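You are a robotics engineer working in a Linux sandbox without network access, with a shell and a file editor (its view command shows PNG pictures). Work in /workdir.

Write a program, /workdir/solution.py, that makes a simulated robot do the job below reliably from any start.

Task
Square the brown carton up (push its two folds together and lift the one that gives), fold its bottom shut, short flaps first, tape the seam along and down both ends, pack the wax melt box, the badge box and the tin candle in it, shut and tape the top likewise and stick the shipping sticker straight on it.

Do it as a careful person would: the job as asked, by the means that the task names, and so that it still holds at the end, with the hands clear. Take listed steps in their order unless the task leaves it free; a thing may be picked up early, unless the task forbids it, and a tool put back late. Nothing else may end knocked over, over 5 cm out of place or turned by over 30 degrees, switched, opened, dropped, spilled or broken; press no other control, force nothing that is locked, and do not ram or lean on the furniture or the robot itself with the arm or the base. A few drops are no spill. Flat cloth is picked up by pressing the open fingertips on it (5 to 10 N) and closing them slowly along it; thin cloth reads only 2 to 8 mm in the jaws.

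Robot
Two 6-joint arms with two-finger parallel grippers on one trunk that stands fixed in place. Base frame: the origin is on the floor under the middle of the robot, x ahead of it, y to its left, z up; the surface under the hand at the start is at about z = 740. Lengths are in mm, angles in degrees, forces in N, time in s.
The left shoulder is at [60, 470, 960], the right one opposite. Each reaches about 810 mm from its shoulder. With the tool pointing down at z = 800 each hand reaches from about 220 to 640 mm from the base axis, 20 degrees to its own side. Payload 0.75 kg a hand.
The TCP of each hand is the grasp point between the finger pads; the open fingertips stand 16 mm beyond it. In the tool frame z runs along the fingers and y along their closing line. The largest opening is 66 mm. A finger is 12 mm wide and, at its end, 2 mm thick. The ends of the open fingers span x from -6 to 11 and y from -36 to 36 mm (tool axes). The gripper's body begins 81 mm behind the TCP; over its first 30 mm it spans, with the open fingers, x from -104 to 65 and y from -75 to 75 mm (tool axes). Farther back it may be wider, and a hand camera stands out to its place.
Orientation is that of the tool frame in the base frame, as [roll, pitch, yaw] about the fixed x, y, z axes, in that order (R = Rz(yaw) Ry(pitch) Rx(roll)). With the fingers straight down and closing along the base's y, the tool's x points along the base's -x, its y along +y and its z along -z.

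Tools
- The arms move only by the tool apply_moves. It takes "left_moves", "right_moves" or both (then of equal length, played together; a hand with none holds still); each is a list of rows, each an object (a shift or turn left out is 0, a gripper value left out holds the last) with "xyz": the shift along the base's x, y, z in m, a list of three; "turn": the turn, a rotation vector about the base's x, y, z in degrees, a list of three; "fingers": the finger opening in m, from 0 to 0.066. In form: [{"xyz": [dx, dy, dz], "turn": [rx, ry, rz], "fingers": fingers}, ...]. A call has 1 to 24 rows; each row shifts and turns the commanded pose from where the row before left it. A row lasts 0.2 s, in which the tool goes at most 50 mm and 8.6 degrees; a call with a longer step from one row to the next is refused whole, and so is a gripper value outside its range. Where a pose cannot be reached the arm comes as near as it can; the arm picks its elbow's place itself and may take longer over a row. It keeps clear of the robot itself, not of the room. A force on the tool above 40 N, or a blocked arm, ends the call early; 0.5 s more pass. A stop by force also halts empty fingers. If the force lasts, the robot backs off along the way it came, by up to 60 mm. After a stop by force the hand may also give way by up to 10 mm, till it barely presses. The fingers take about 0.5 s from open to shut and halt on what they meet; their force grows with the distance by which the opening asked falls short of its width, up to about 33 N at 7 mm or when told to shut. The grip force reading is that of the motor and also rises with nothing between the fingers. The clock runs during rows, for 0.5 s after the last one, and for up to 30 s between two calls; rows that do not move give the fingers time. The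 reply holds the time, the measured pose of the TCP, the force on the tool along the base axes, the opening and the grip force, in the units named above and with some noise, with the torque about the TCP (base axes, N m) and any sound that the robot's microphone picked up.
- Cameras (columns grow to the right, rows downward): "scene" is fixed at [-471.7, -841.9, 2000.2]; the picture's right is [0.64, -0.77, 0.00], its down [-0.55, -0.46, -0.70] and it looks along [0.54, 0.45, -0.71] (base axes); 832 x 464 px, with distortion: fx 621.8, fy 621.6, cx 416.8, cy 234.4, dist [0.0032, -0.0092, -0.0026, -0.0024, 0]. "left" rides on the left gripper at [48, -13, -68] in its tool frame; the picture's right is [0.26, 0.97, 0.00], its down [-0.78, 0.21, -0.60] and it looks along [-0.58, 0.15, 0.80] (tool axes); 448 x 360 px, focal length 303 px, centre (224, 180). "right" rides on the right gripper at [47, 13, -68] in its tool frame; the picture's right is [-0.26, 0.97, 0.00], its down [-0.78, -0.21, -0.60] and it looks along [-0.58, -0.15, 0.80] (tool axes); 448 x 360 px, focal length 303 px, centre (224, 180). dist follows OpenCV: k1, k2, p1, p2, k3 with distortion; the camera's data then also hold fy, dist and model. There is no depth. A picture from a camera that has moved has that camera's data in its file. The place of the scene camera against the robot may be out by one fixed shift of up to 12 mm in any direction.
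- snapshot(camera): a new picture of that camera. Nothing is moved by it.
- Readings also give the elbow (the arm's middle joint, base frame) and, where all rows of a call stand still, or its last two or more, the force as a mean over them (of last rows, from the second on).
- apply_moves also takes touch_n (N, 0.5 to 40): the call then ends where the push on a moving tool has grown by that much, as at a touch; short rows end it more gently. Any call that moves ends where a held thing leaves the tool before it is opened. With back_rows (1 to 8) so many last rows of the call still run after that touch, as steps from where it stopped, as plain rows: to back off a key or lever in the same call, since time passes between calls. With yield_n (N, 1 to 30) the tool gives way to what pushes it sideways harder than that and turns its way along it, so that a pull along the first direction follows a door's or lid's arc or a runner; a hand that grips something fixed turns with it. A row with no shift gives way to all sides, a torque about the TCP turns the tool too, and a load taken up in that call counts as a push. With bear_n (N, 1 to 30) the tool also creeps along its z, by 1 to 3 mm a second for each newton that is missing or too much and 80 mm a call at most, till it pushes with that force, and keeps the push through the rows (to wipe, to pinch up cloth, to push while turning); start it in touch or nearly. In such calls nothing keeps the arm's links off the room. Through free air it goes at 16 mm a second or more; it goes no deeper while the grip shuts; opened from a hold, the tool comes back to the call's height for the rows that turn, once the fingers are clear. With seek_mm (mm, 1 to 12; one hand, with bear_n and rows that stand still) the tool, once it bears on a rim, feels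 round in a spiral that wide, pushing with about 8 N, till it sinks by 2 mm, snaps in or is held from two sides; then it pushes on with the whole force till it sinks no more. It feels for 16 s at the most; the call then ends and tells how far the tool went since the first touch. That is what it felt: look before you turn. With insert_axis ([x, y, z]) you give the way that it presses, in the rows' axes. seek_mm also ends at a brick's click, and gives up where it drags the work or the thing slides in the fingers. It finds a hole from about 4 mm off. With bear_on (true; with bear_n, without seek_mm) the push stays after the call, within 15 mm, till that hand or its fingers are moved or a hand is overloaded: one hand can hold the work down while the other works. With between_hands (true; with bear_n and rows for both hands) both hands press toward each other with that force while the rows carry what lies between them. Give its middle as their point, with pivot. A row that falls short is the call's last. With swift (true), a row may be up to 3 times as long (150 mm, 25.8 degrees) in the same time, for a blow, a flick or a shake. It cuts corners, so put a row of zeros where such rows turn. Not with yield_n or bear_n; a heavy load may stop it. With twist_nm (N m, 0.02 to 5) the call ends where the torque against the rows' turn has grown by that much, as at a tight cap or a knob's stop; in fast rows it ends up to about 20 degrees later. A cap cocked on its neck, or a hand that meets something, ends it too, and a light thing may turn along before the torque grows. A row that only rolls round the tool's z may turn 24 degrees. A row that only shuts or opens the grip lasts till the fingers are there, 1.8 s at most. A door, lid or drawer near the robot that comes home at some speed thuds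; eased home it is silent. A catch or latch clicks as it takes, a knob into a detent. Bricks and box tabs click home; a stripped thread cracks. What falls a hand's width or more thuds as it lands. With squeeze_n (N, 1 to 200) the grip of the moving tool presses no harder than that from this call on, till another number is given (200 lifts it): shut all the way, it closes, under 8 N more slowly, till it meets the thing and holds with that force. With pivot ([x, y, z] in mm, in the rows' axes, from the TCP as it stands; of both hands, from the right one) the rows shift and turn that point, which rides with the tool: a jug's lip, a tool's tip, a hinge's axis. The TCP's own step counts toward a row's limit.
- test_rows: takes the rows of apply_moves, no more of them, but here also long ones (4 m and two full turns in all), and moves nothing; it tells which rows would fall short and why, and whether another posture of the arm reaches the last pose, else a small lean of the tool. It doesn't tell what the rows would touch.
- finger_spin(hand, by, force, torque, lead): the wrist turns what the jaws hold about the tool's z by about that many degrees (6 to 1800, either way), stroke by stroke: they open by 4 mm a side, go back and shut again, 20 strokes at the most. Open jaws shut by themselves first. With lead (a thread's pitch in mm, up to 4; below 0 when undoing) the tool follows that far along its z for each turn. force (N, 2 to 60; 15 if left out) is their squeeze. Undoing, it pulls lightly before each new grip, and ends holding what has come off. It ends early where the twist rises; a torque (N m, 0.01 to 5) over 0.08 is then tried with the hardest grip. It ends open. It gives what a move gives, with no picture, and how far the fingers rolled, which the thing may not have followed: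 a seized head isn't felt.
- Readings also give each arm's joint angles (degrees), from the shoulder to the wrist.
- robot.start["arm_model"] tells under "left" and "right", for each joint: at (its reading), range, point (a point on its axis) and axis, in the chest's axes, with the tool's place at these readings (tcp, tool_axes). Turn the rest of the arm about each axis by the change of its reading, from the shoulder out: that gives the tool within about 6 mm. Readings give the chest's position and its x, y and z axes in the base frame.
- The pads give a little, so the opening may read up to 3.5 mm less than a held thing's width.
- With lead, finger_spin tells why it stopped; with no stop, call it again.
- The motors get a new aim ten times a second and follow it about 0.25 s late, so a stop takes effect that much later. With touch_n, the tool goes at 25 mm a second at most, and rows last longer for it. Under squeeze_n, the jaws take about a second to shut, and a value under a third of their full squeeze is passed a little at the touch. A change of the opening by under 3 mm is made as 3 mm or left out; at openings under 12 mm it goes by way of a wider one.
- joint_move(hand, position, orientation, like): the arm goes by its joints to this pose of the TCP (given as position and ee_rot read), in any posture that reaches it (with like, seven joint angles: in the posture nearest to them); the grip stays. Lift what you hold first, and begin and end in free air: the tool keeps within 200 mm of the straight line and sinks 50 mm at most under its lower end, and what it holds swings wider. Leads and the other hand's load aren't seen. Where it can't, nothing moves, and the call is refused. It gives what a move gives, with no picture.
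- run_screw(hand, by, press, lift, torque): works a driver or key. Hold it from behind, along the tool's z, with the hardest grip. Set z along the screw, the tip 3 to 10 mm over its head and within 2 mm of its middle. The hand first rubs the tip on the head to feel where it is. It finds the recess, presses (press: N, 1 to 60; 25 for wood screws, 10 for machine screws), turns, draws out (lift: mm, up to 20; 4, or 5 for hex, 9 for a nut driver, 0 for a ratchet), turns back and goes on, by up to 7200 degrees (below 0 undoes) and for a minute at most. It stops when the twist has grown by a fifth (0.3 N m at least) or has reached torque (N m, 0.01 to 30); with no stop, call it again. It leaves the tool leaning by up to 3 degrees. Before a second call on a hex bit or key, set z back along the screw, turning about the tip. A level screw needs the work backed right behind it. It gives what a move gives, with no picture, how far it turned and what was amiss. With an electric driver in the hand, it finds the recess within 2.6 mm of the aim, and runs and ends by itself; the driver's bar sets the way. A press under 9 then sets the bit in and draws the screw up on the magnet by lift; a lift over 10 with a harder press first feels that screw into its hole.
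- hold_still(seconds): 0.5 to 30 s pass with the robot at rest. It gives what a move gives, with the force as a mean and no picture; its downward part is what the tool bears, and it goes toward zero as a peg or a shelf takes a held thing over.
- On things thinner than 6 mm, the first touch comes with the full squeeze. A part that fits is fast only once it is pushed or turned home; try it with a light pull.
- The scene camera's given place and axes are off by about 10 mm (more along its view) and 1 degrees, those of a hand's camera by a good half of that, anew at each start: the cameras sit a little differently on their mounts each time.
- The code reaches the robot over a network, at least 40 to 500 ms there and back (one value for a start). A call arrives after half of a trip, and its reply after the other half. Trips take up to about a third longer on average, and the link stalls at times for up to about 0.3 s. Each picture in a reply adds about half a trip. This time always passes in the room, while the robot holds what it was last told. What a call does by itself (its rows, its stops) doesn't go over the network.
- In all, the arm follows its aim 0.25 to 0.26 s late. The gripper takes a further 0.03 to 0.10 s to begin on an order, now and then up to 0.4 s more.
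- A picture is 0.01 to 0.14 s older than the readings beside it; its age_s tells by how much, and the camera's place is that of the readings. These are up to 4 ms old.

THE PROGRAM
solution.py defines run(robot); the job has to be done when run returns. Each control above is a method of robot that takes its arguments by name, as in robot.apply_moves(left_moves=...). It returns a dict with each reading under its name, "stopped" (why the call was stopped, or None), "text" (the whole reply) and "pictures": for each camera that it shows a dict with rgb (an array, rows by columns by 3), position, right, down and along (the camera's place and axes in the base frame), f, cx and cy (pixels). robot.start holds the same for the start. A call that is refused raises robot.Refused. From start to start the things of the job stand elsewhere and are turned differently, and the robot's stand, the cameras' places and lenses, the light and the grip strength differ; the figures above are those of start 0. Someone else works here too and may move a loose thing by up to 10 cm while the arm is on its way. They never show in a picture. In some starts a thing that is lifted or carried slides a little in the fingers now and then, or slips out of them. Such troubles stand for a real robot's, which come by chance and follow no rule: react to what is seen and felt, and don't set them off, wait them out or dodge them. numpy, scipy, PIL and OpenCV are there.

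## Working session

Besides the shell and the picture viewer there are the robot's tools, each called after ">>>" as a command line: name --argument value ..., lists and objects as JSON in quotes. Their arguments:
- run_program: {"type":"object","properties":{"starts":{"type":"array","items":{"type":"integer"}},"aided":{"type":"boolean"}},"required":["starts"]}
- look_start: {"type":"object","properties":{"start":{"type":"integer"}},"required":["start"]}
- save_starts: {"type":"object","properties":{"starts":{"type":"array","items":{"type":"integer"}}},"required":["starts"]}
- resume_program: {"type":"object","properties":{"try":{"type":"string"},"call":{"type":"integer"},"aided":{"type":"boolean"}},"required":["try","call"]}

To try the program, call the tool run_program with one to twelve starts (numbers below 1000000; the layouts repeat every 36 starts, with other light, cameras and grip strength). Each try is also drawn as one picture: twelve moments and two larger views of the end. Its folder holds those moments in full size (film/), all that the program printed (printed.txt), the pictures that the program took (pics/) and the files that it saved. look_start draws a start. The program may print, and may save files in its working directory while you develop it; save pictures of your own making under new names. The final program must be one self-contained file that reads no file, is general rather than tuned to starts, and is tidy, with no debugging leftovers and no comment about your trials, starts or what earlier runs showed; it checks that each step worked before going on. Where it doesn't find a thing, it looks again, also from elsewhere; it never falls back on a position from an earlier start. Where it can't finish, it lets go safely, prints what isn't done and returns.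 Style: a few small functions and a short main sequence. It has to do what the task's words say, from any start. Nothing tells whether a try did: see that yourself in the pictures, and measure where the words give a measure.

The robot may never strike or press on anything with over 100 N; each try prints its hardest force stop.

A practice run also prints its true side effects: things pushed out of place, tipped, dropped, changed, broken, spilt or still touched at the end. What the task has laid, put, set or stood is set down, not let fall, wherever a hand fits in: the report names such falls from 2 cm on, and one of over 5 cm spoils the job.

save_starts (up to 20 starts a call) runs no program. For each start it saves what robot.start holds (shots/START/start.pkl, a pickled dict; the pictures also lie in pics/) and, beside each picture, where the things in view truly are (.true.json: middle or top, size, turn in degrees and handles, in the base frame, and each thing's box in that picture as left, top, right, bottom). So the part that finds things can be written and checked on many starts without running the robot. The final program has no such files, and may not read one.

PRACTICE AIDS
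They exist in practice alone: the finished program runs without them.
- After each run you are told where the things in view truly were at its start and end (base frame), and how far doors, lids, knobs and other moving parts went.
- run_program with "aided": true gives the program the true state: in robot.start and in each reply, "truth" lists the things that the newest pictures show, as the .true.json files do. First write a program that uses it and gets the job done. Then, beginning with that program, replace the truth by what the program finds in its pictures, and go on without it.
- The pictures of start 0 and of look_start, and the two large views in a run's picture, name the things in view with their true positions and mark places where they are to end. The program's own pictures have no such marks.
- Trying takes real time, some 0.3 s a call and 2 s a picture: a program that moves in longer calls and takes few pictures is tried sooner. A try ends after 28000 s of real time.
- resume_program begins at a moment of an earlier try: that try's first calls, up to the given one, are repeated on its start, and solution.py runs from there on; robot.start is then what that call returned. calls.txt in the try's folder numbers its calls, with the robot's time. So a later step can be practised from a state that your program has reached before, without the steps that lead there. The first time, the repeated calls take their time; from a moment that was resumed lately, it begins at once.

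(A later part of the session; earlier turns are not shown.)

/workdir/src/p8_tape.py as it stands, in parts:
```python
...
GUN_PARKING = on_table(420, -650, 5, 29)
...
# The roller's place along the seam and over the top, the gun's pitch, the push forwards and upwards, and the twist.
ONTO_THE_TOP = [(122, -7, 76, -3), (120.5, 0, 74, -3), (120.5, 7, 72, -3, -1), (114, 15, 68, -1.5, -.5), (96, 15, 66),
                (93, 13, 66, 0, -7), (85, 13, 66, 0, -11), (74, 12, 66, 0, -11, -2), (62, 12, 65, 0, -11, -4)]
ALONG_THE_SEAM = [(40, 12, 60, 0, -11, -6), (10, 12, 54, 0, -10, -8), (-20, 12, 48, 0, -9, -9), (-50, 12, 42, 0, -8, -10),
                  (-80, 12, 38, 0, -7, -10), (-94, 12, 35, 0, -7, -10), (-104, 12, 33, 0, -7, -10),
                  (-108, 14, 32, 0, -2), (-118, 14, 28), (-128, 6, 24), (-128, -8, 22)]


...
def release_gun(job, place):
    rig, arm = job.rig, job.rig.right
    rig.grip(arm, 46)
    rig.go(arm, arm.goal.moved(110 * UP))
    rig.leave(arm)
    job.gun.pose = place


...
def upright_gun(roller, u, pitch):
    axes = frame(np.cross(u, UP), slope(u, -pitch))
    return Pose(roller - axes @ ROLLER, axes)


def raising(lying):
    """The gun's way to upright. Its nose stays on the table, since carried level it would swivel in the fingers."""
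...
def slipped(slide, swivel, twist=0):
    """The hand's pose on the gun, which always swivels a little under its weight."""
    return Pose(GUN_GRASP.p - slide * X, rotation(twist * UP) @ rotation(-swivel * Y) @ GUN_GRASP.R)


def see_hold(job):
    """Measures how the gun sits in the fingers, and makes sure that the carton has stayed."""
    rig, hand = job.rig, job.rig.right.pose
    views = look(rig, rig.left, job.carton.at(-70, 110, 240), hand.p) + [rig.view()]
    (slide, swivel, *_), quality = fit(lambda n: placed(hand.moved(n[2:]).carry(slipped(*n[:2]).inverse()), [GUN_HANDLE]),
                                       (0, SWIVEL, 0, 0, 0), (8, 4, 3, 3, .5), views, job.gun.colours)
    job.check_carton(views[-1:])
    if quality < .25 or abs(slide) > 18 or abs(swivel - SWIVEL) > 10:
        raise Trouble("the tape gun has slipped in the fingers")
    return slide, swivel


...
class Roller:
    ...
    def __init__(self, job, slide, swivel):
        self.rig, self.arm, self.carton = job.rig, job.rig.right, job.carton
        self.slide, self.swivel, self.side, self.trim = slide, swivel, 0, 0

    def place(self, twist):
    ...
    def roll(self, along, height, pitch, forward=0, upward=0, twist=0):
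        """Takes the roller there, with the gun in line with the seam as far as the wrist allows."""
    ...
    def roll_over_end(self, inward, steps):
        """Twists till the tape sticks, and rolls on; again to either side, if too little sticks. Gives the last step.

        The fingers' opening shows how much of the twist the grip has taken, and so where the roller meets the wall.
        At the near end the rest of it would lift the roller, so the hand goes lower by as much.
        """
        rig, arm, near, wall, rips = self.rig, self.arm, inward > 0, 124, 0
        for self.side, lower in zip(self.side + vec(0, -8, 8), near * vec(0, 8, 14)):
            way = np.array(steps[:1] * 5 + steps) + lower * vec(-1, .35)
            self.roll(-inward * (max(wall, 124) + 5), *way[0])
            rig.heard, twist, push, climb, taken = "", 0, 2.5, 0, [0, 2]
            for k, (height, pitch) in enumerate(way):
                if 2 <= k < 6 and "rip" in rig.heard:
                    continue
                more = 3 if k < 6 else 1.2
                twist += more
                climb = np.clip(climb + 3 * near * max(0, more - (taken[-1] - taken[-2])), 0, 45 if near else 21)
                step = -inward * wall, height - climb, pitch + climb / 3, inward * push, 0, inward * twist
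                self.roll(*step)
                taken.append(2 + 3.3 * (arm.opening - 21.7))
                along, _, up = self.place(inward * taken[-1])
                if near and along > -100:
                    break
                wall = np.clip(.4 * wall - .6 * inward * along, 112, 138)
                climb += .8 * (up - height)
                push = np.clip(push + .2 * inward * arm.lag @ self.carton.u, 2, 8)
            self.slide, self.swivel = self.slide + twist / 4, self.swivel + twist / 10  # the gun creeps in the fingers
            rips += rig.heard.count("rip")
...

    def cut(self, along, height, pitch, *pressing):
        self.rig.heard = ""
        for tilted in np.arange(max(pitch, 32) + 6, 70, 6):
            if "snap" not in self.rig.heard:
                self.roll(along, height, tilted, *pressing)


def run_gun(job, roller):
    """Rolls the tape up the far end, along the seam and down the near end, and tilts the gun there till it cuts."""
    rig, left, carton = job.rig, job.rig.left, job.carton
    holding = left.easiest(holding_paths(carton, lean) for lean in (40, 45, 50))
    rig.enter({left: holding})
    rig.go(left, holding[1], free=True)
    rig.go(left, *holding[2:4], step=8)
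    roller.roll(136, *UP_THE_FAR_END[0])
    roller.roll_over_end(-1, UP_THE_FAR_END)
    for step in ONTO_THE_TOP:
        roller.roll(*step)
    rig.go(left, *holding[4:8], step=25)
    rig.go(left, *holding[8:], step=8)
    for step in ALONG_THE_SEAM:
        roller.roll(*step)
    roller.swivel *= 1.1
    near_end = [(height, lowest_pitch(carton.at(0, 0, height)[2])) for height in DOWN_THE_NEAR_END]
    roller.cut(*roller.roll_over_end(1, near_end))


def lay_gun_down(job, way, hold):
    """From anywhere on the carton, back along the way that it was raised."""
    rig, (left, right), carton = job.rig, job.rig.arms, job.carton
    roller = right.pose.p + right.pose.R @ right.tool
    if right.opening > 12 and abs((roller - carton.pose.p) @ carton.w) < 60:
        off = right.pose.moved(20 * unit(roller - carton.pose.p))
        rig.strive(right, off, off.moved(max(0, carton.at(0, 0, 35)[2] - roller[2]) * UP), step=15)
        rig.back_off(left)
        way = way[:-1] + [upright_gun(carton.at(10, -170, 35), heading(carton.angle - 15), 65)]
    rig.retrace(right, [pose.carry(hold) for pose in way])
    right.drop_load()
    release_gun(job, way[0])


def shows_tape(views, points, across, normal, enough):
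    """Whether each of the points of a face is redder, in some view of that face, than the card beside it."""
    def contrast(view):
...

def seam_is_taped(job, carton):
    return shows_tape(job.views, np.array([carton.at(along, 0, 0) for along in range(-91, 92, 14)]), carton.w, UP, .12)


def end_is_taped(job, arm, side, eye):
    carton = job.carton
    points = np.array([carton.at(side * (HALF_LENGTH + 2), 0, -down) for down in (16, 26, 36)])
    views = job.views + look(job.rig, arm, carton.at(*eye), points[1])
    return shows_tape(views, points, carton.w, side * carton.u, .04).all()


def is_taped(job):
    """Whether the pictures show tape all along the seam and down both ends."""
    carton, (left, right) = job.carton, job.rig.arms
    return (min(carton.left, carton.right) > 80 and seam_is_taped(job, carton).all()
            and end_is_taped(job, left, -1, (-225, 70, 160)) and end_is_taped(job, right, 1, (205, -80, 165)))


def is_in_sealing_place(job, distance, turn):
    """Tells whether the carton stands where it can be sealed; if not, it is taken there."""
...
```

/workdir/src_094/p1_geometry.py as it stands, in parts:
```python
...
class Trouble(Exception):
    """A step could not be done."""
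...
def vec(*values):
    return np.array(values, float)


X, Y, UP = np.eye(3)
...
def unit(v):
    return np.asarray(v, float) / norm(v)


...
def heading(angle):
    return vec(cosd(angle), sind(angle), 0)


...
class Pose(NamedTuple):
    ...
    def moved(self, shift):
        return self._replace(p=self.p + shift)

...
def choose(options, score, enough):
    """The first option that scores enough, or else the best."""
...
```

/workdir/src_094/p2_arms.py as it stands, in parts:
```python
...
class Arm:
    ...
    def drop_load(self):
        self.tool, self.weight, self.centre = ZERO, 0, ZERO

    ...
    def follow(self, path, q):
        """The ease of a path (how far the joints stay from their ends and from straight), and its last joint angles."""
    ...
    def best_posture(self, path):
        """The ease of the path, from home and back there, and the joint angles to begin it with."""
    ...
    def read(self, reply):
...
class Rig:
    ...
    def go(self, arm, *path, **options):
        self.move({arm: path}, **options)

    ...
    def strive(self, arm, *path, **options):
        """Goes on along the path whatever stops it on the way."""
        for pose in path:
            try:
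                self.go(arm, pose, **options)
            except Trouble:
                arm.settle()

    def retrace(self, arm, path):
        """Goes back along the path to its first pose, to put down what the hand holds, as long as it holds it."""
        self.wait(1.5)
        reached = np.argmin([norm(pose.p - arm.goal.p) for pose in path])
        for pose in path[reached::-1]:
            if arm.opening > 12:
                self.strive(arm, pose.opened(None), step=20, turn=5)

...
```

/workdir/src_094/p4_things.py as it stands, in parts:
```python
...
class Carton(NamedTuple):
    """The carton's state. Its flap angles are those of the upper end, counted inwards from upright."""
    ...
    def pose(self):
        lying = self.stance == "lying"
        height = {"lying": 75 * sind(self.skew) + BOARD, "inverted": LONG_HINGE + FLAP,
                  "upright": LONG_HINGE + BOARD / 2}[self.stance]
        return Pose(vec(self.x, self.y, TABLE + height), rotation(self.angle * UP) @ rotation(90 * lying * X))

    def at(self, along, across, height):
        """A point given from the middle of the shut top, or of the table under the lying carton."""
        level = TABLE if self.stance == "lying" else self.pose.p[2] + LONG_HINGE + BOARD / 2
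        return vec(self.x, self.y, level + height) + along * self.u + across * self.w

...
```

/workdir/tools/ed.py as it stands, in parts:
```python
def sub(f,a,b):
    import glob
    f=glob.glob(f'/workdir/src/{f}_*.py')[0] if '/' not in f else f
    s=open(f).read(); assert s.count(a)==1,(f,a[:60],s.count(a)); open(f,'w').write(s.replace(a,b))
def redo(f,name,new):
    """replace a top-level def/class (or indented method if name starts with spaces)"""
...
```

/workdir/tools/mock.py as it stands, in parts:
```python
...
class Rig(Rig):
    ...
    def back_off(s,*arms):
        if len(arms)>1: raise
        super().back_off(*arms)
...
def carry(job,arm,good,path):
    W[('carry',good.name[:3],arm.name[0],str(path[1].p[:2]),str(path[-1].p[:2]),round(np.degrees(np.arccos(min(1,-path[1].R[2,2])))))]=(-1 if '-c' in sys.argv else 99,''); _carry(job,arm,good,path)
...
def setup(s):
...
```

```bash
cd /workdir; cp -r src src_096; cat tools/ed.py; cat tools/mockall; cat > /tmp/e.py <<'E'
exec(open('/workdir/tools/ed.py').read())
sub('p8_','''ONTO_THE_TOP = [(122, -7, 76, -3), (120.5, 0, 74, -3), (120.5, 7, 72, -3, -1), (114, 15, 68, -1.5, -.5), (96, 15, 66),
                (93, 13, 66, 0, -7), (85, 13, 66, 0, -11), (74, 12, 66, 0, -11, -2), (62, 12, 65, 0, -11, -4)]
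ALONG_THE_SEAM = [(40, 12, 60, 0, -11, -6), (10, 12, 54, 0, -10, -8), (-20, 12, 48, 0, -9, -9), (-50, 12, 42, 0, -8, -10),
                  (-80, 12, 38, 0, -7, -10), (-94, 12, 35, 0, -7, -10), (-104, 12, 33, 0, -7, -10),
                  (-108, 14, 32, 0, -2), (-118, 14, 28), (-128, 6, 24), (-128, -8, 22)]
''','''ONTO_THE_TOP = [(122, -7, 76, -3), (120.5, 0, 74, -3), (120.5, 7, 72, -3, -1), (114, 15, 68, -1.5, -.5)]
ALONG_THE_SEAM = [(96, 15, 66), (93, 13, 66, 0, -7), (85, 13, 66, 0, -11), (74, 12, 66, 0, -11, -2),
                  (62, 12, 65, 0, -11, -4), (40, 12, 60, 0, -11, -6), (10, 12, 54, 0, -10, -8),
                  (-20, 12, 48, 0, -9, -9), (-50, 12, 42, 0, -8, -10), (-80, 12, 38, 0, -7, -10)]
OFF_THE_TOP = [(-94, 12, 35, 0, -7, -10), (-104, 12, 33, 0, -7, -10), (-108, 14, 32, 0, -2), (-118, 14, 28),
               (-128, 6, 24), (-128, -8, 22)]
''')
sub('p8_','quality < .25 or abs(slide)','quality < .55 or abs(slide)')
sub('p8_','slide, swivel, 0, 0\n','slide, swivel, -4, 0\n')
sub('p8_','''inward > 0, 124, 0
''','''inward > 0, 124, 0
        untwisted = min(arm.opening, 21.7)
''')
sub('p8_','(arm.opening - 21.7))','(arm.opening - untwisted))')
sub('p8_','''    def cut(self, along''','''    def roll_over_top(self, start, *steps):
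        """Rolls on from the start; where nothing sticks, the roller is off the seam, and tries again to either side."""
        for again, self.side in enumerate(self.side + vec(0, -8, 8)):
            self.rig.heard = ""
            for step in [(start[0], 17, start[2]), start] * bool(again) + list(steps):
                self.roll(*step)
            if "rip" in self.rig.heard:
                return
        raise Trouble("the tape did not stick to the top")

    def cut(self, along''')
sub('p8_','''    for step in ONTO_THE_TOP:
        roller.roll(*step)
    rig.go(left, *holding[4:8], step=25)
    rig.go(left, *holding[8:], step=8)
    for step in ALONG_THE_SEAM:
        roller.roll(*step)
    roller.swivel *= 1.1
''','''    for step in ONTO_THE_TOP + ALONG_THE_SEAM[:1]:
        roller.roll(*step)
    roller.roll_over_top(*ALONG_THE_SEAM[:5])
    rig.go(left, *holding[4:8], step=25)
    rig.go(left, *holding[8:], step=8)
    for first, last in ((4, 6), (6, 7), (7, 8), (8, 9)):
        roller.roll_over_top(*ALONG_THE_SEAM[first:last + 1])
    for step in OFF_THE_TOP:
        roller.roll(*step)
''')
redo('p8_','lay_gun_down','''def lay_gun_down(job, way, hold):
    """From anywhere on the carton, over flaps that may have sprung up, and back along the way that it was raised."""
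    rig, (left, right), carton = job.rig, job.rig.arms, job.carton
    roller = right.pose.p + right.pose.R @ right.tool
    along, across, height = (roller - carton.at(0, 0, 0)) @ carton.pose.R
    if right.opening > 12 and abs(across) < 60:
        off = right.pose.moved(20 * unit(roller - carton.pose.p))
        rig.strive(right, off, step=15)
        if along < 112:
            way = way[:-1] + [upright_gun(carton.at(10, -170, 85), heading(carton.angle - 15), 65)]
            rig.strive(right, off.moved((85 - height) * UP), way[-1].carry(hold), step=20, turn=5)
    rig.back_off(left)
    rig.retrace(right, [pose.carry(hold) for pose in way])
    right.drop_load()
    release_gun(job, way[0])
''')
redo('p8_','is_taped','''def is_taped(job):
    """Whether the pictures show tape all along the seam and down both ends."""
    left, right = job.rig.arms
    if not seam_is_taped(job, job.carton).all():
        return False
    job.carton = job.carton._replace(left=90, right=90)
    return end_is_taped(job, left, -1, (-225, 70, 160)) and end_is_taped(job, right, 1, (205, -80, 165))
''')
E
python3 /tmp/e.py; cat tools/mock.py | head -80
```

```text
def sub(f,a,b):
    import glob
    f=glob.glob(f'/workdir/src/{f}_*.py')[0] if '/' not in f else f
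    s=open(f).read(); assert s.count(a)==1,(f,a[:60],s.count(a)); open(f,'w').write(s.replace(a,b))
def redo(f,name,new):
    """replace a top-level def/class (or indented method if name starts with spaces)"""
    import glob,re
    f=glob.glob(f'/workdir/src/{f}_*.py')[0] if '/' not in f else f
    L=open(f).read().split('\n'); ind=len(name)-len(name.lstrip()); pre=' '*ind
    i=[k for k,l in enumerate(L) if l.startswith((pre+'def '+name.strip()+'(',pre+'class '+name.strip()))]; assert len(i)==1,(f,name,i); i=i[0]; j=i+1
    while j<len(L) and (not L[j].strip() or len(L[j])-len(L[j].lstrip())>ind): j+=1
    while not L[j-1].strip(): j-=1
    open(f,'w').write('\n'.join(L[:i]+(new.strip('\n').split('\n') if new else [])+L[j+(0 if new else 2-ind//4):]))
#!/bin/bash
cd /workdir; (python3 tools/mock.py "$@" $(seq 0 17) > /tmp/m1.txt 2>&1 &  python3 tools/mock.py "$@" $(seq 18 35) > /tmp/m2.txt 2>&1; wait); cat /tmp/m1.txt /tmp/m2.txt | grep -v '^[0-9]* [0-9]*s$' | tr -s ' ' | tr -d '.'
import sys,glob,time,traceback,collections,os,json
sys.path.insert(0,'/workdir/tools')
from layouts import truth
exec(''.join(open(f).read() for f in sorted(glob.glob('/workdir/src/p*.py'))))
np.set_printoptions(precision=0,suppress=True,linewidth=200)
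W={}; FRONT=float(os.environ.get('FRONT',200))
def caller():
    f=sys._getframe(2); names=[]
    while f:
        if f.f_code.co_name=='repeat': return names[-1]
        names.append(f.f_code.co_name); f=f.f_back
    return names[0]
def note(k,v,extra=''):
    if v<W.get(k,(1e9,))[0]: W[k]=(round(float(v)),extra)
class Rig(Rig):
    def __init__(s,r):
        s.left=Arm('left',1,vec(340,220,1030)); s.right=Arm('right',-1,vec(360,-400,1030)); s.arms=(s.left,s.right); s.heard=''; s.table_front,s.table_left=FRONT,420; s.robot=type('R',(),{'Refused':KeyError})
        for a in s.arms:
            a.mount=Pose(vec(48,-13*a.side,-84),frame(vec(-.58,.15*a.side,.8),vec(.26*a.side,.97,0))); s.jump(a,vec(45,15,85,0,80,45)); a.opening=66; a.force=a.torque=ZERO
    def jump(s,a,q): a.q=q; a.pose=a.goal=a.forward(q)
    def move(s,paths,step=40,turn=7,**k):
        c=caller()
        for a,path in paths.items():
            for p in path:
                n=a.goal.steps_to(p,30,12)
                for i in range(1,n+1):
                    x=a.goal.towards(p,i/n); a.q=a.nearest(a.postures(x),a.q); e=a.follow([x],a.q)[0]; note((c,a.name[0],'ease'),e,(x.p,a.q))
                    H=cloud(placed(x,HAND_PARTS))
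                    if x.p[2]<950:
                        note((c,a.name[0],'feeder'),s.feeder.query(H,distance_upper_bound=40)[0].min())
                        note((c,a.name[0],'platform'),np.maximum(H[:,0]-178,H[:,2]-845).min(),x.p)
                a.pose=a.goal=p.opened(None)
                if p.fingers: a.opening=p.fingers
        s.heard+=os.environ.get("RIP","rip rip ")*(not os.environ.get("RARE") or np.random.rand()<.1)+'snap'*int(abs(s.right.pose.R[2,0])>.78)
    def take_hold(s,a,w,**k): a.opening=w+1.8*(w==20)
    def touch_table(s,arms): return {a:742 for a in arms}
    def wait(s,t): pass
    def view(s,a=None): return None
    def back_off(s,*arms):
        if len(arms)>1: raise
        super().back_off(*arms)
Thing.locate=lambda s,*a,**k:True
fit_carton=lambda v,g:(g[0],1)
place_carton=lambda v,c:(c,1)
if os.path.exists('/workdir/tools/mock_extra.py'): exec(open('/workdir/tools/mock_extra.py').read())
_cp=Job.clear_place
def cp(s,places,sweep):
    p=_cp(s,places,sweep); g=gap(s.rig.feeder,sweep(p)); note((caller(),'carton','feeder'),g,np.array(p))
    if places.index(p): W[(caller(),'place',str(np.round(p)))]=(0,'')
    return p
Job.clear_place=cp
_carry=carry
def carry(job,arm,good,path):
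    W[('carry',good.name[:3],arm.name[0],str(path[1].p[:2]),str(path[-1].p[:2]),round(np.degrees(np.arccos(min(1,-path[1].R[2,2])))))]=(-1 if '-c' in sys.argv else 99,''); _carry(job,arm,good,path)
EXTRA=json.load(open('/workdir/tools/truths.json')) if os.path.exists('/workdir/tools/truths.json') else {}
def setup(s):
    T=truth(s); T.update(EXTRA.get(str(s),{})); job=Job(None)
    for t,n in zip((*job.goods,job.gun),('wax melt box','badge box','tin candle','red tape gun')):
        d=T.get(n) or dict(centre=(450,-620) if 'gun' in n else (240,420),yaw=0); t.pose=t.lying(*d['centre'][:2],d['yaw'])
    k=T['shipping sticker']; job.feeder.pose=job.feeder.lying(*(vec(*k['centre'])+26*heading(k['yaw']+90))[:2],k['yaw']+90); job.gun_place=job.gun.pose
    c=T.get('brown carton') or dict(centre=(420,-250,0),yaw=-90); job.carton=Carton(*(vec(*c['centre'])+75*heading(c['yaw']))[:2],c['yaw'],2)
    job.rig.table_front=275 if s in (12,15,23,25,29,33,34) else 210; job.rig.table_left=float(os.environ.get('LEFT',410 if s in (7,8,9,13,20,24,31,32,34) else 458))
    job.rig.feeder=cKDTree(cloud(placed(job.feeder.pose,job.feeder.solids)))
    return job
if __name__=='__main__':
  S=[int(a) for a in sys.argv[1:] if a.isdigit()] or range(36)
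  for s in S:
    W.clear(); job=setup(s); t=time.time()
    try:
        for name,step in list(STEPS.items())[1:]: step(job)
    except Exception as e: print(s,'FAIL',name,traceback.format_exc()[-500:] if not isinstance(e,Trouble) else e)
    lim={'ease':4,'feeder':10,'platform':3}
    print(s,'%.0fs'%(time.time()-t),*[f"\n    {' '.join(map(str,k))} {v[0]} {v[1]}".replace('array','') for k,v in W.items() if v[0]<lim.get(k[2],1) or '-v' in sys.argv and v[0]<40])Traceback (most recent call last):
  File "/tmp/e.py", line 2, in <module>
    sub('p8_','''ONTO_THE_TOP = [(122, -7, 76, -3), (120.5, 0, 74, -3), (120.5, 7, 72, -3, -1), (114, 15, 68, -1.5, -.5), (96, 15, 66),
    ~~~^^^^^^^^^^^^^^^^^^^^^^^^^^^^^^^^^^^^^^^^^^^^^^^^^^^^^^^^^^^^^^^^^^^^^^^^^^^^^^^^^^^^^^^^^^^^^^^^^^^^^^^^^^^^^^^^^^^^^^^^^^^^^^^^
                    (93, 13, 66, 0, -7), (85, 13, 66, 0, -11), (74, 12, 66, 0, -11, -2), (62, 12, 65, 0, -11, -4)]
                    ^^^^^^^^^^^^^^^^^^^^^^^^^^^^^^^^^^^^^^^^^^^^^^^^^^^^^^^^^^^^^^^^^^^^^^^^^^^^^^^^^^^^^^^^^^^^^^
    ...<8 lines>...
                   (-128, 6, 24), (-128, -8, 22)]
                   ^^^^^^^^^^^^^^^^^^^^^^^^^^^^^^
    ''')
    ^^^^
  File "<string>", line 3, in sub
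IndexError: list index out of range
```

```bash
cd /workdir; sed -i "s/'p8_'/'p8'/g" /tmp/e.py; python3 /tmp/e.py; cat > /tmp/t.py <<'E'
import sys; sys.argv=['x']; __name__='m'
exec(open('/workdir/tools/mock.py').read())
job=setup(0); arm=job.rig.right; rig=job.rig
for stance in ('inverted','upright'):
  for place in [(370,-110,-1),(385,-110,4),(352,-95,-6),(365,-170,-1),(350,-185,3),(400,-110,8)]:
    c=job.carton=Carton(*place,90,90,90,90,90,stance); out=[]
    way=raising(GUN_PARKING); hold=slipped(12,10)
    for along,h,pitch,tw in [(96,15,66,0),(40,12,60,-6),(-50,12,42,-10),(-104,12,33,-10),(-124,-43,38,18),(-124,-70,50,18),(-124,-60,68,18),(-124,-20,25,10)]:
        path=[p.carry(slipped(0,6)) for p in way[:2]]; q=arm.best_posture([path[0].moved(130*UP),*path])[1]
        pre=[p.carry(hold) for p in way]+[upright_gun(c.at(150,-170,-20),heading(c.angle-25),83).carry(hold),upright_gun(c.at(140,0,-20),c.u,83).carry(hold),upright_gun(c.at(96,0,15),c.u,66).carry(hold)]
        q=arm.follow(pre,q)[1]
        P=choose((upright_gun(c.at(along,0,h),heading(c.angle+y),pitch).carry(slipped(12,10,tw)) for y in range(15)),lambda p:arm.follow([pre[-1],p],q)[0],5)
        e0,q=arm.follow([pre[-1],P],q)
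        off=P.moved(20*unit(c.at(along,0,h)-c.pose.p)); r=[]
        for H in (35,85):
            r.append(round(arm.follow([P,off,off.moved((H-h)*UP),upright_gun(c.at(10,-170,H),heading(c.angle-15),65).carry(hold),way[-1].carry(hold)],q)[0]))
        out.append(f'{e0:.0f}/{r[0]}/{r[1]}')
    print(stance[0],place,*out)
E
python3 /tmp/t.py
```

```text
i (370, -110, -1) 57/35/37 57/35/37 35/35/32 22/16/16 18/10/10 25/22/19 33/31/31 5/-2/-2
i (385, -110, 4) 52/37/37 52/37/37 37/37/37 25/25/25 22/20/20 25/23/23 36/33/33 18/17/17
i (352, -95, -6) 53/29/33 48/29/33 28/26/19 7/0/0 7/0/0 8/1/1 27/21/16 6/-1/-1
i (365, -170, -1) 50/34/34 50/34/34 27/27/27 17/17/15 12/12/11 15/13/13 25/22/22 7/-5/-5
i (350, -185, 3) 44/29/29 44/29/29 24/24/24 13/13/13 8/6/6 11/8/8 22/19/19 5/3/3
i (400, -110, 8) 48/36/37 48/36/37 40/36/37 26/25/25 22/20/20 27/24/24 39/36/36 17/16/16
u (370, -110, -1) 53/31/34 53/31/34 29/28/29 16/11/11 14/8/8 23/18/18 30/27/27 6/0/0
u (385, -110, 4) 48/36/37 48/36/37 31/30/30 20/19/19 19/17/17 23/21/21 32/29/29 16/15/15
u (352, -95, -6) 57/24/28 49/24/28 21/18/18 6/1/1 7/1/1 6/0/0 22/17/17 6/0/0
u (365, -170, -1) 47/33/34 47/33/34 20/20/20 10/10/10 9/8/8 12/10/10 21/18/18 5/-5/-5
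u (350, -185, 3) 43/29/29 43/29/29 17/16/16 5/4/4 5/2/2 8/5/5 17/14/14 3/-1/-1
u (400, -110, 8) 43/36/36 43/36/36 35/33/33 21/19/19 20/17/17 25/22/22 36/32/32 16/13/13
```

```bash
cd /workdir; tools/mockall | grep -v ' place ' | grep -v twist | cut -c1-140 | head -60; tools/bd; python3 -c "import ast;ast.parse(open('/workdir/solution.py').read())"
```

```text
0 4s 
3 7s 
 park l feeder 4 
 open_out l ease 1 (([ 328, -139, 972]), ([ 62, 52, 26, 13, 75, 154])) 
 label l feeder 7 
6 5s 
7 6s 
8 6s 
 park l feeder 9 
 square_up l ease 0 (([ 340, -176, 744]), ([ 62, 70, 37, 24, 43, -132])) 
9 7s 
13 5s 
20 5s 
23 6s 
 park r feeder 3 
24 6s 
 park l feeder 3 
25 5s 
30 5s 
 slide_flat r ease 2 (([426, -3, 831]), ([ 52, 62, 27, 0, 90, -36]))
```

>>> run_program --starts '[388,389,390,391,392,395,360,363,368,373,376,377]' --aided true

```text
start 388: the program ran to its end; ended at 1349 s after 702 calls; force stops 0; side effects: none; picture: runs/097_start388/film.png
truly, at the start (base frame, mm): brown carton middle [460.0, -10.0, 742.0], turned -114.0 degrees; wax melt box middle [441.0, 173.0, 756.0], turned 15.0 degrees; brown carton inside top [419.0, 8.0, 818.0], turned -114.0 degrees; badge box middle [280.0, 281.0, 754.0], turned -30.0 degrees; tin candle middle [431.0, 325.0, 758.0], turned -141.0 degrees; shipping sticker middle [521.0, 297.0, 815.0], turned -92.0 degrees; brown carton back bottom flap middle [317.0, -110.0, 751.0], turned to 0.0 degrees (shut 90.0, open 0.0); brown carton front bottom flap middle [379.0, 26.0, 742.0], turned to 0.0 degrees (shut 90.0, open 0.0); brown carton left bottom flap middle [395.0, 52.0, 748.0], turned to 0.0 degrees (shut 90.0, open 0.0); brown carton back wall middle [398.0, -147.0, 751.0], turned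 to 178.0 degrees (shut 90.0, open 0.0); brown carton left wall middle [472.0, 17.0, 748.0], turned to 2.0 degrees (shut 90.0, open 0.0); brown carton back top flap middle [479.0, -183.0, 751.0], turned to 0.0 degrees (shut 90.0, open 0.0); brown carton front top flap middle [541.0, -47.0, 742.0], turned to 0.0 degrees (shut 90.0, open 0.0); brown carton left top flap middle [550.0, -18.0, 748.0], turned to 0.0 degrees (shut 90.0, open 0.0); label feeder middle [547.0, 296.0, 777.0], turned -92.0 degrees; red tape gun middle [489.0, -338.0, 769.0], turned 15.0 degrees
truly, at the end (base frame, mm): brown carton middle [368.0, -235.0, 792.0], turned -178.0 degrees; shipping sticker middle [378.0, -128.0, 845.0], turned -89.0 degrees; brown carton front top flap middle [366.0, -197.0, 843.0], turned to 90.2 degrees (shut 90.0, open 0.0); red tape gun middle [489.0, -340.0, 769.0], turned 15.0 degrees; brown carton left top flap middle [432.0, -156.0, 839.0], turned to 90.0 degrees (shut 90.0, open 0.0); brown carton right top flap middle [295.0, -161.0, 839.0], turned to 90.0 degrees (shut 90.0, open 0.0); brown carton back top flap middle [360.0, -120.0, 843.0], turned to 90.3 degrees (shut 90.0, open 0.0); brown carton left wall middle [470.0, -154.0, 792.0], turned to 88.8 degrees (shut 90.0, open 0.0); brown carton right wall middle [256.0, -163.0, 792.0], turned to 88.8 degrees (shut 90.0, open 0.0); label feeder middle [547.0, 297.0, 777.0], turned -92.0 degrees; brown carton back wall middle [359.0, -82.0, 792.0], turned to 91.2 degrees (shut 90.0, open 0.0)
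truly, parts that move: brown carton back bottom flap turns from 90 (shut) to 0 (open) degrees: 0 at the start, -14.1 to 90.3 on the way, 90 at the end; brown carton front bottom flap turns from 90 (shut) to 0 (open) degrees: 0 at the start, 0 to 90.3 on the way, 90 at the end; brown carton left bottom flap turns from 90 (shut) to 0 (open) degrees: 0 at the start, 0 to 144.5 on the way, 89.7 at the end; brown carton back wall turns from 90 (shut) to 0 (open) degrees: 178 at the start, 45 to 178 on the way, 91.2 at the end; brown carton left wall turns from 90 (shut) to 0 (open) degrees: 2 at the start, 2 to 135 on the way, 88.8 at the end; brown carton back top flap turns from 90 (shut) to 0 (open) degrees: 0 at the start, -65.3 to 90.3 on the way, 90.3 at the end; brown carton front top flap turns from 90 (shut) to 0 (open) degrees: 0 at the start, -68.8 to 90.3 on the way, 90.2 at the end; brown carton left top flap turns from 90 (shut) to 0 (open) degrees: 0 at the start, 0 to 138.8 on the way, 90 at the end

start 389: the program ran to its end; ended at 1118 s after 703 calls; force stops 0; side effects: none; picture: runs/097_start389/film.png
truly, at the start (base frame, mm): wax melt box middle [407.0, 100.0, 756.0], turned 14.0 degrees; brown carton inside top [398.0, -82.0, 818.0], turned -84.0 degrees; badge box middle [318.0, 274.0, 754.0], turned 171.0 degrees; tin candle middle [458.0, 287.0, 758.0], turned 96.0 degrees; shipping sticker middle [554.0, 240.0, 815.0], turned -90.0 degrees; label feeder middle [580.0, 240.0, 777.0], turned -90.0 degrees; brown carton left bottom flap middle [355.0, -57.0, 748.0], turned to 0.0 degrees (shut 90.0, open 0.0); brown carton front bottom flap middle [354.0, -87.0, 742.0], turned to 0.0 degrees (shut 90.0, open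 0.0); brown carton left wall middle [440.0, -48.0, 748.0], turned to 2.0 degrees (shut 90.0, open 0.0); brown carton back bottom flap middle [370.0, -236.0, 751.0], turned to 0.0 degrees (shut 90.0, open 0.0); brown carton right bottom flap middle [377.0, -266.0, 744.0], turned to -0.0 degrees (shut 90.0, open 0.0); brown carton back wall middle [458.0, -227.0, 751.0], turned to 178.0 degrees (shut 90.0, open 0.0); brown carton left top flap middle [524.0, -39.0, 748.0], turned to 0.0 degrees (shut 90.0, open 0.0); brown carton front top flap middle [531.0, -68.0, 742.0], turned to 0.0 degrees (shut 90.0, open 0.0); brown carton right wall middle [462.0, -257.0, 744.0], turned to 2.0 degrees (shut 90.0, open 0.0); brown carton back top flap middle [547.0, -218.0, 751.0], turned to 0.0 degrees (shut 90.0, open 0.0)
truly, at the end (base frame, mm): brown carton middle [366.0, -178.0, 792.0], turned 178.0 degrees; shipping sticker middle [388.0, -75.0, 846.0], turned -93.0 degrees; red tape gun middle [486.0, -463.0, 769.0], turned 10.0 degrees; brown carton front top flap middle [368.0, -140.0, 843.0], turned to 90.1 degrees (shut 90.0, open 0.0); brown carton back top flap middle [367.0, -62.0, 843.0], turned to 90.3 degrees (shut 90.0, open 0.0); brown carton back wall middle [368.0, -24.0, 792.0], turned to 91.7 degrees (shut 90.0, open 0.0); brown carton left top flap middle [436.0, -105.0, 839.0], turned to 90.0 degrees (shut 90.0, open 0.0); brown carton right top flap middle [299.0, -97.0, 839.0], turned to 90.0 degrees (shut 90.0, open 0.0); label feeder middle [580.0, 240.0, 777.0], turned -90.0 degrees; brown carton left wall middle [474.0, -105.0, 792.0], turned to 88.3 degrees (shut 90.0, open 0.0); brown carton right wall middle [260.0, -97.0, 792.0], turned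 to 88.3 degrees (shut 90.0, open 0.0)
truly, parts that move: brown carton left bottom flap turns from 90 (shut) to 0 (open) degrees: 0 at the start, 0 to 144.6 on the way, 89.7 at the end; brown carton front bottom flap turns from 90 (shut) to 0 (open) degrees: 0 at the start, -2 to 90.3 on the way, 90 at the end; brown carton left wall turns from 90 (shut) to 0 (open) degrees: 2 at the start, 2 to 132.8 on the way, 88.3 at the end; brown carton back bottom flap turns from 90 (shut) to 0 (open) degrees: 0 at the start, -11.3 to 90.4 on the way, 90 at the end; brown carton right bottom flap turns from 90 (shut) to 0 (open) degrees: -0 at the start, -0 to 146.1 on the way, 89.7 at the end; brown carton back wall turns from 90 (shut) to 0 (open) degrees: 178 at the start, 47.2 to 178 on the way, 91.7 at the end; brown carton left top flap turns from 90 (shut) to 0 (open) degrees: 0 at the start, 0 to 141 on the way, 90 at the end; brown carton front top flap turns from 90 (shut) to 0 (open) degrees: 0 at the start, -69.6 to 90.2 on the way, 90.1 at the end

start 390: the program ran to its end; ended at 1188 s after 757 calls; force stops 0; side effects: none; picture: runs/097_start390/film.png
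truly, at the start (base frame, mm): wax melt box middle [407.0, 177.0, 756.0], turned -1.0 degrees; brown carton inside top [320.0, -24.0, 818.0], turned -2.0 degrees; badge box middle [416.0, 284.0, 754.0], turned 15.0 degrees; tin candle middle [244.0, 237.0, 758.0], turned 110.0 degrees; shipping sticker middle [559.0, 210.0, 815.0], turned -91.0 degrees; brown carton left bottom flap middle [289.0, -63.0, 748.0], turned to 0.0 degrees (shut 90.0, open 0.0); brown carton front bottom flap middle [319.0, -68.0, 742.0], turned to 0.0 degrees (shut 90.0, open 0.0); brown carton left wall middle [292.0, 22.0, 748.0], turned to 2.0 degrees (shut 90.0, open 0.0); brown carton back bottom flap middle [468.0, -74.0, 751.0], turned to 0.0 degrees (shut 90.0, open 0.0); brown carton back wall middle [472.0, 15.0, 751.0], turned to 178.0 degrees (shut 90.0, open 0.0); brown carton left top flap middle [295.0, 106.0, 748.0], turned to 0.0 degrees (shut 90.0, open 0.0); brown carton front top flap middle [326.0, 109.0, 742.0], turned to 0.0 degrees (shut 90.0, open 0.0); brown carton back top flap middle [475.0, 103.0, 751.0], turned to 0.0 degrees (shut 90.0, open 0.0); red tape gun middle [379.0, -331.0, 769.0], turned 9.0 degrees; label feeder middle [585.0, 210.0, 777.0], turned -91.0 degrees; leaflet middle [729.0, -173.0, 873.0], turned -84.0 degrees
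truly, at the end (base frame, mm): brown carton middle [376.0, -187.0, 792.0], turned 180.0 degrees; shipping sticker middle [390.0, -80.0, 845.0], turned -91.0 degrees; red tape gun middle [384.0, -329.0, 769.0], turned 9.0 degrees; brown carton front top flap middle [376.0, -149.0, 843.0], turned to 90.2 degrees (shut 90.0, open 0.0); brown carton left top flap middle [443.0, -112.0, 839.0], turned to 90.0 degrees (shut 90.0, open 0.0); brown carton right top flap middle [305.0, -109.0, 839.0], turned to 90.0 degrees (shut 90.0, open 0.0); brown carton back top flap middle [372.0, -72.0, 843.0], turned to 90.3 degrees (shut 90.0, open 0.0); brown carton back wall middle [372.0, -34.0, 792.0], turned to 91.7 degrees (shut 90.0, open 0.0); brown carton left wall middle [481.0, -111.0, 792.0], turned to 88.3 degrees (shut 90.0, open 0.0); brown carton right wall middle [267.0, -110.0, 792.0], turned to 88.3 degrees (shut 90.0, open 0.0); label feeder middle [585.0, 210.0, 777.0], turned -91.0 degrees
truly, parts that move: brown carton left bottom flap turns from 90 (shut) to 0 (open) degrees: 0 at the start, 0 to 145.2 on the way, 89.7 at the end; brown carton front bottom flap turns from 90 (shut) to 0 (open) degrees: 0 at the start, 0 to 90.3 on the way, 90 at the end; brown carton left wall turns from 90 (shut) to 0 (open) degrees: 2 at the start, 2 to 134.4 on the way, 88.3 at the end; brown carton back bottom flap turns from 90 (shut) to 0 (open) degrees: 0 at the start, -8.5 to 90.3 on the way, 90 at the end; brown carton back wall turns from 90 (shut) to 0 (open) degrees: 178 at the start, 45.6 to 178 on the way, 91.7 at the end; brown carton left top flap turns from 90 (shut) to 0 (open) degrees: 0 at the start, 0 to 141.1 on the way, 90 at the end; brown carton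 front top flap turns from 90 (shut) to 0 (open) degrees: 0 at the start, -70.9 to 90.3 on the way, 90.2 at the end; brown carton back top flap turns from 90 (shut) to 0 (open) degrees: 0 at the start, -64.8 to 90.3 on the way, 90.3 at the end

start 391: the program ran to its end; ended at 1277 s after 819 calls; force stops 0; side effects: none; picture: runs/097_start391/film.png
truly, at the start (base frame, mm): wax melt box middle [493.0, -68.0, 756.0], turned -173.0 degrees; brown carton inside top [275.0, -299.0, 818.0], turned -65.0 degrees; badge box middle [343.0, 63.0, 754.0], turned -155.0 degrees; tin candle middle [271.0, -36.0, 758.0], turned -128.0 degrees; shipping sticker middle [476.0, 118.0, 815.0], turned -81.0 degrees; brown carton back bottom flap middle [297.0, -454.0, 751.0], turned to 0.0 degrees (shut 90.0, open 0.0); brown carton back wall middle [378.0, -417.0, 751.0], turned to 178.0 degrees (shut 90.0, open 0.0); brown carton back top flap middle [459.0, -380.0, 751.0], turned to 0.0 degrees (shut 90.0, open 0.0); brown carton front bottom flap middle [235.0, -317.0, 742.0], turned to 0.0 degrees (shut 90.0, open 0.0); brown carton left bottom flap middle [226.0, -288.0, 748.0], turned to 0.0 degrees (shut 90.0, open 0.0); red tape gun middle [408.0, -609.0, 769.0], turned 19.0 degrees; brown carton left wall middle [303.0, -253.0, 748.0], turned to 2.0 degrees (shut 90.0, open 0.0); brown carton front top flap middle [396.0, -243.0, 742.0], turned to 0.0 degrees (shut 90.0, open 0.0); brown carton left top flap middle [380.0, -218.0, 748.0], turned to 0.0 degrees (shut 90.0, open 0.0); leaflet middle [689.0, -371.0, 873.0], turned -90.0 degrees; lip balm middle [364.0, 970.0, 777.0], turned -90.0 degrees
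truly, at the end (base frame, mm): brown carton middle [380.0, -185.0, 792.0], turned 180.0 degrees; shipping sticker middle [392.0, -80.0, 845.0], turned -92.0 degrees; red tape gun middle [411.0, -607.0, 769.0], turned 18.0 degrees; label feeder middle [501.0, 121.0, 777.0], turned -81.0 degrees; brown carton back top flap middle [377.0, -70.0, 843.0], turned to 90.3 degrees (shut 90.0, open 0.0); brown carton back wall middle [377.0, -32.0, 792.0], turned to 91.4 degrees (shut 90.0, open 0.0); leaflet middle [689.0, -371.0, 873.0], turned -90.0 degrees; brown carton right top flap middle [310.0, -107.0, 839.0], turned to 90.0 degrees (shut 90.0, open 0.0); brown carton left top flap middle [447.0, -110.0, 839.0], turned to 90.0 degrees (shut 90.0, open 0.0); brown carton front top flap middle [380.0, -147.0, 843.0], turned to 90.2 degrees (shut 90.0, open 0.0); brown carton right wall middle [271.0, -108.0, 792.0], turned to 88.6 degrees (shut 90.0, open 0.0); brown carton left wall middle [485.0, -109.0, 792.0], turned to 88.6 degrees (shut 90.0, open 0.0)
truly, parts that move: brown carton back bottom flap turns from 90 (shut) to 0 (open) degrees: 0 at the start, -6.4 to 90.3 on the way, 90 at the end; brown carton back wall turns from 90 (shut) to 0 (open) degrees: 178 at the start, 46.9 to 178 on the way, 91.4 at the end; brown carton back top flap turns from 90 (shut) to 0 (open) degrees: 0 at the start, -66.1 to 90.3 on the way, 90.3 at the end; brown carton front bottom flap turns from 90 (shut) to 0 (open) degrees: 0 at the start, -0.6 to 90.3 on the way, 90 at the end; brown carton left bottom flap turns from 90 (shut) to 0 (open) degrees: 0 at the start, 0 to 145.1 on the way, 89.7 at the end; brown carton left wall turns from 90 (shut) to 0 (open) degrees: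 2 at the start, 2 to 133.1 on the way, 88.6 at the end; brown carton front top flap turns from 90 (shut) to 0 (open) degrees: 0 at the start, -70.5 to 90.3 on the way, 90.2 at the end; brown carton left top flap turns from 90 (shut) to 0 (open) degrees: 0 at the start, 0 to 141 on the way, 90 at the end

start 392: the program ran to its end; ended at 1387 s after 792 calls; force stops 0; side effects: none; picture: runs/097_start392/film.png
truly, at the start (base frame, mm): brown carton middle [419.0, -205.0, 742.0], turned -90.0 degrees; wax melt box middle [380.0, -20.0, 756.0], turned 90.0 degrees; brown carton inside top [374.0, -205.0, 818.0], turned -90.0 degrees; badge box middle [374.0, 170.0, 754.0], turned -127.0 degrees; tin candle middle [487.0, -34.0, 758.0], turned 118.0 degrees; shipping sticker middle [504.0, 90.0, 815.0], turned -90.0 degrees; brown carton left wall middle [419.0, -175.0, 748.0], turned to 2.0 degrees (shut 90.0, open 0.0); brown carton back wall middle [419.0, -355.0, 751.0], turned to 178.0 degrees (shut 90.0, open 0.0); brown carton left top flap middle [504.0, -175.0, 748.0], turned to 0.0 degrees (shut 90.0, open 0.0); brown carton front top flap middle [508.0, -205.0, 742.0], turned to 0.0 degrees (shut 90.0, open 0.0); brown carton left bottom flap middle [334.0, -175.0, 748.0], turned to 0.0 degrees (shut 90.0, open 0.0); brown carton front bottom flap middle [330.0, -205.0, 742.0], turned to 0.0 degrees (shut 90.0, open 0.0); brown carton back top flap middle [508.0, -355.0, 751.0], turned to 0.0 degrees (shut 90.0, open 0.0); brown carton back bottom flap middle [330.0, -355.0, 751.0], turned to 0.0 degrees (shut 90.0, open 0.0); brown carton right wall middle [419.0, -385.0, 744.0], turned to 2.0 degrees (shut 90.0, open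 0.0); brown carton right top flap middle [504.0, -385.0, 744.0], turned to -0.0 degrees (shut 90.0, open 0.0)
truly, at the end (base frame, mm): brown carton middle [377.0, -182.0, 792.0], turned 180.0 degrees; shipping sticker middle [390.0, -78.0, 846.0], turned -92.0 degrees; red tape gun middle [431.0, -618.0, 769.0], turned 10.0 degrees; brown carton back top flap middle [374.0, -66.0, 843.0], turned to 90.3 degrees (shut 90.0, open 0.0); brown carton back wall middle [374.0, -28.0, 792.0], turned to 91.6 degrees (shut 90.0, open 0.0); label feeder middle [530.0, 90.0, 777.0], turned -90.0 degrees; brown carton right top flap middle [307.0, -104.0, 839.0], turned to 90.0 degrees (shut 90.0, open 0.0); brown carton left top flap middle [444.0, -106.0, 839.0], turned to 90.0 degrees (shut 90.0, open 0.0); brown carton front top flap middle [377.0, -144.0, 843.0], turned to 90.2 degrees (shut 90.0, open 0.0); brown carton right wall middle [269.0, -104.0, 792.0], turned to 88.4 degrees (shut 90.0, open 0.0); brown carton left wall middle [482.0, -105.0, 792.0], turned to 88.4 degrees (shut 90.0, open 0.0)
truly, parts that move: brown carton left wall turns from 90 (shut) to 0 (open) degrees: 2 at the start, 2 to 135 on the way, 88.4 at the end; brown carton back wall turns from 90 (shut) to 0 (open) degrees: 178 at the start, 45 to 178 on the way, 91.6 at the end; brown carton left top flap turns from 90 (shut) to 0 (open) degrees: 0 at the start, 0 to 141.1 on the way, 90 at the end; brown carton front top flap turns from 90 (shut) to 0 (open) degrees: 0 at the start, -71.8 to 90.3 on the way, 90.2 at the end; brown carton left bottom flap turns from 90 (shut) to 0 (open) degrees: 0 at the start, 0 to 144.2 on the way, 89.7 at the end; brown carton front bottom flap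 turns from 90 (shut) to 0 (open) degrees: 0 at the start, -1.6 to 90.3 on the way, 90 at the end; brown carton back top flap turns from 90 (shut) to 0 (open) degrees: 0 at the start, -67.1 to 90.3 on the way, 90.3 at the end; brown carton back bottom flap turns from 90 (shut) to 0 (open) degrees: 0 at the start, -9.8 to 90.4 on the way, 90 at the end

start 395: the program ran to its end; ended at 1550 s after 811 calls; force stops 0; side effects: none; picture: runs/097_start395/film.png
truly, at the start (base frame, mm): brown carton middle [438.0, -122.0, 742.0], turned -88.0 degrees; wax melt box middle [386.0, 310.0, 756.0], turned 173.0 degrees; brown carton inside top [394.0, -123.0, 818.0], turned -88.0 degrees; badge box middle [284.0, 103.0, 754.0], turned -28.0 degrees; tin candle middle [385.0, 139.0, 758.0], turned 115.0 degrees; shipping sticker middle [511.0, 114.0, 815.0], turned -111.0 degrees; brown carton left bottom flap middle [353.0, -94.0, 748.0], turned to 0.0 degrees (shut 90.0, open 0.0); brown carton front bottom flap middle [350.0, -125.0, 742.0], turned to 0.0 degrees (shut 90.0, open 0.0); brown carton left wall middle [438.0, -92.0, 748.0], turned to 2.0 degrees (shut 90.0, open 0.0); brown carton back bottom flap middle [354.0, -274.0, 751.0], turned to 0.0 degrees (shut 90.0, open 0.0); label feeder middle [536.0, 105.0, 777.0], turned -111.0 degrees; brown carton back wall middle [443.0, -272.0, 751.0], turned to 178.0 degrees (shut 90.0, open 0.0); brown carton left top flap middle [522.0, -89.0, 748.0], turned to 0.0 degrees (shut 90.0, open 0.0); brown carton front top flap middle [527.0, -119.0, 742.0], turned to 0.0 degrees (shut 90.0, open 0.0); brown carton back top flap middle [532.0, -269.0, 751.0], turned to 0.0 degrees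 (shut 90.0, open 0.0); red tape gun middle [504.0, -456.0, 769.0], turned 24.0 degrees
truly, at the end (base frame, mm): brown carton middle [377.0, -191.0, 792.0], turned 179.0 degrees; shipping sticker middle [393.0, -88.0, 845.0], turned -91.0 degrees; red tape gun middle [501.0, -454.0, 769.0], turned 24.0 degrees; brown carton front top flap middle [378.0, -153.0, 843.0], turned to 90.2 degrees (shut 90.0, open 0.0); brown carton back top flap middle [375.0, -76.0, 843.0], turned to 90.3 degrees (shut 90.0, open 0.0); brown carton back wall middle [375.0, -37.0, 792.0], turned to 91.7 degrees (shut 90.0, open 0.0); label feeder middle [535.0, 105.0, 777.0], turned -112.0 degrees; brown carton left top flap middle [445.0, -116.0, 839.0], turned to 90.0 degrees (shut 90.0, open 0.0); brown carton right top flap middle [308.0, -112.0, 839.0], turned to 90.0 degrees (shut 90.0, open 0.0); brown carton left wall middle [483.0, -116.0, 792.0], turned to 88.3 degrees (shut 90.0, open 0.0); brown carton right wall middle [269.0, -113.0, 792.0], turned to 88.3 degrees (shut 90.0, open 0.0)
truly, parts that move: brown carton left bottom flap turns from 90 (shut) to 0 (open) degrees: 0 at the start, 0 to 144.5 on the way, 89.7 at the end; brown carton front bottom flap turns from 90 (shut) to 0 (open) degrees: 0 at the start, 0 to 90.1 on the way, 90 at the end; brown carton left wall turns from 90 (shut) to 0 (open) degrees: 2 at the start, 2 to 133.5 on the way, 88.3 at the end; brown carton back bottom flap turns from 90 (shut) to 0 (open) degrees: 0 at the start, -12.1 to 90.3 on the way, 90 at the end; brown carton back wall turns from 90 (shut) to 0 (open) degrees: 178 at the start, 46.5 to 178 on the way, 91.7 at the end; brown carton left top flap turns from 90 (shut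) to 0 (open) degrees: 0 at the start, 0 to 141 on the way, 90 at the end; brown carton front top flap turns from 90 (shut) to 0 (open) degrees: 0 at the start, -71.5 to 90.3 on the way, 90.2 at the end; brown carton back top flap turns from 90 (shut) to 0 (open) degrees: 0 at the start, -65.9 to 90.3 on the way, 90.3 at the end

start 360: the program ran to its end; ended at 1274 s after 746 calls; force stops 0; side effects: none; picture: runs/097_start360/film.png
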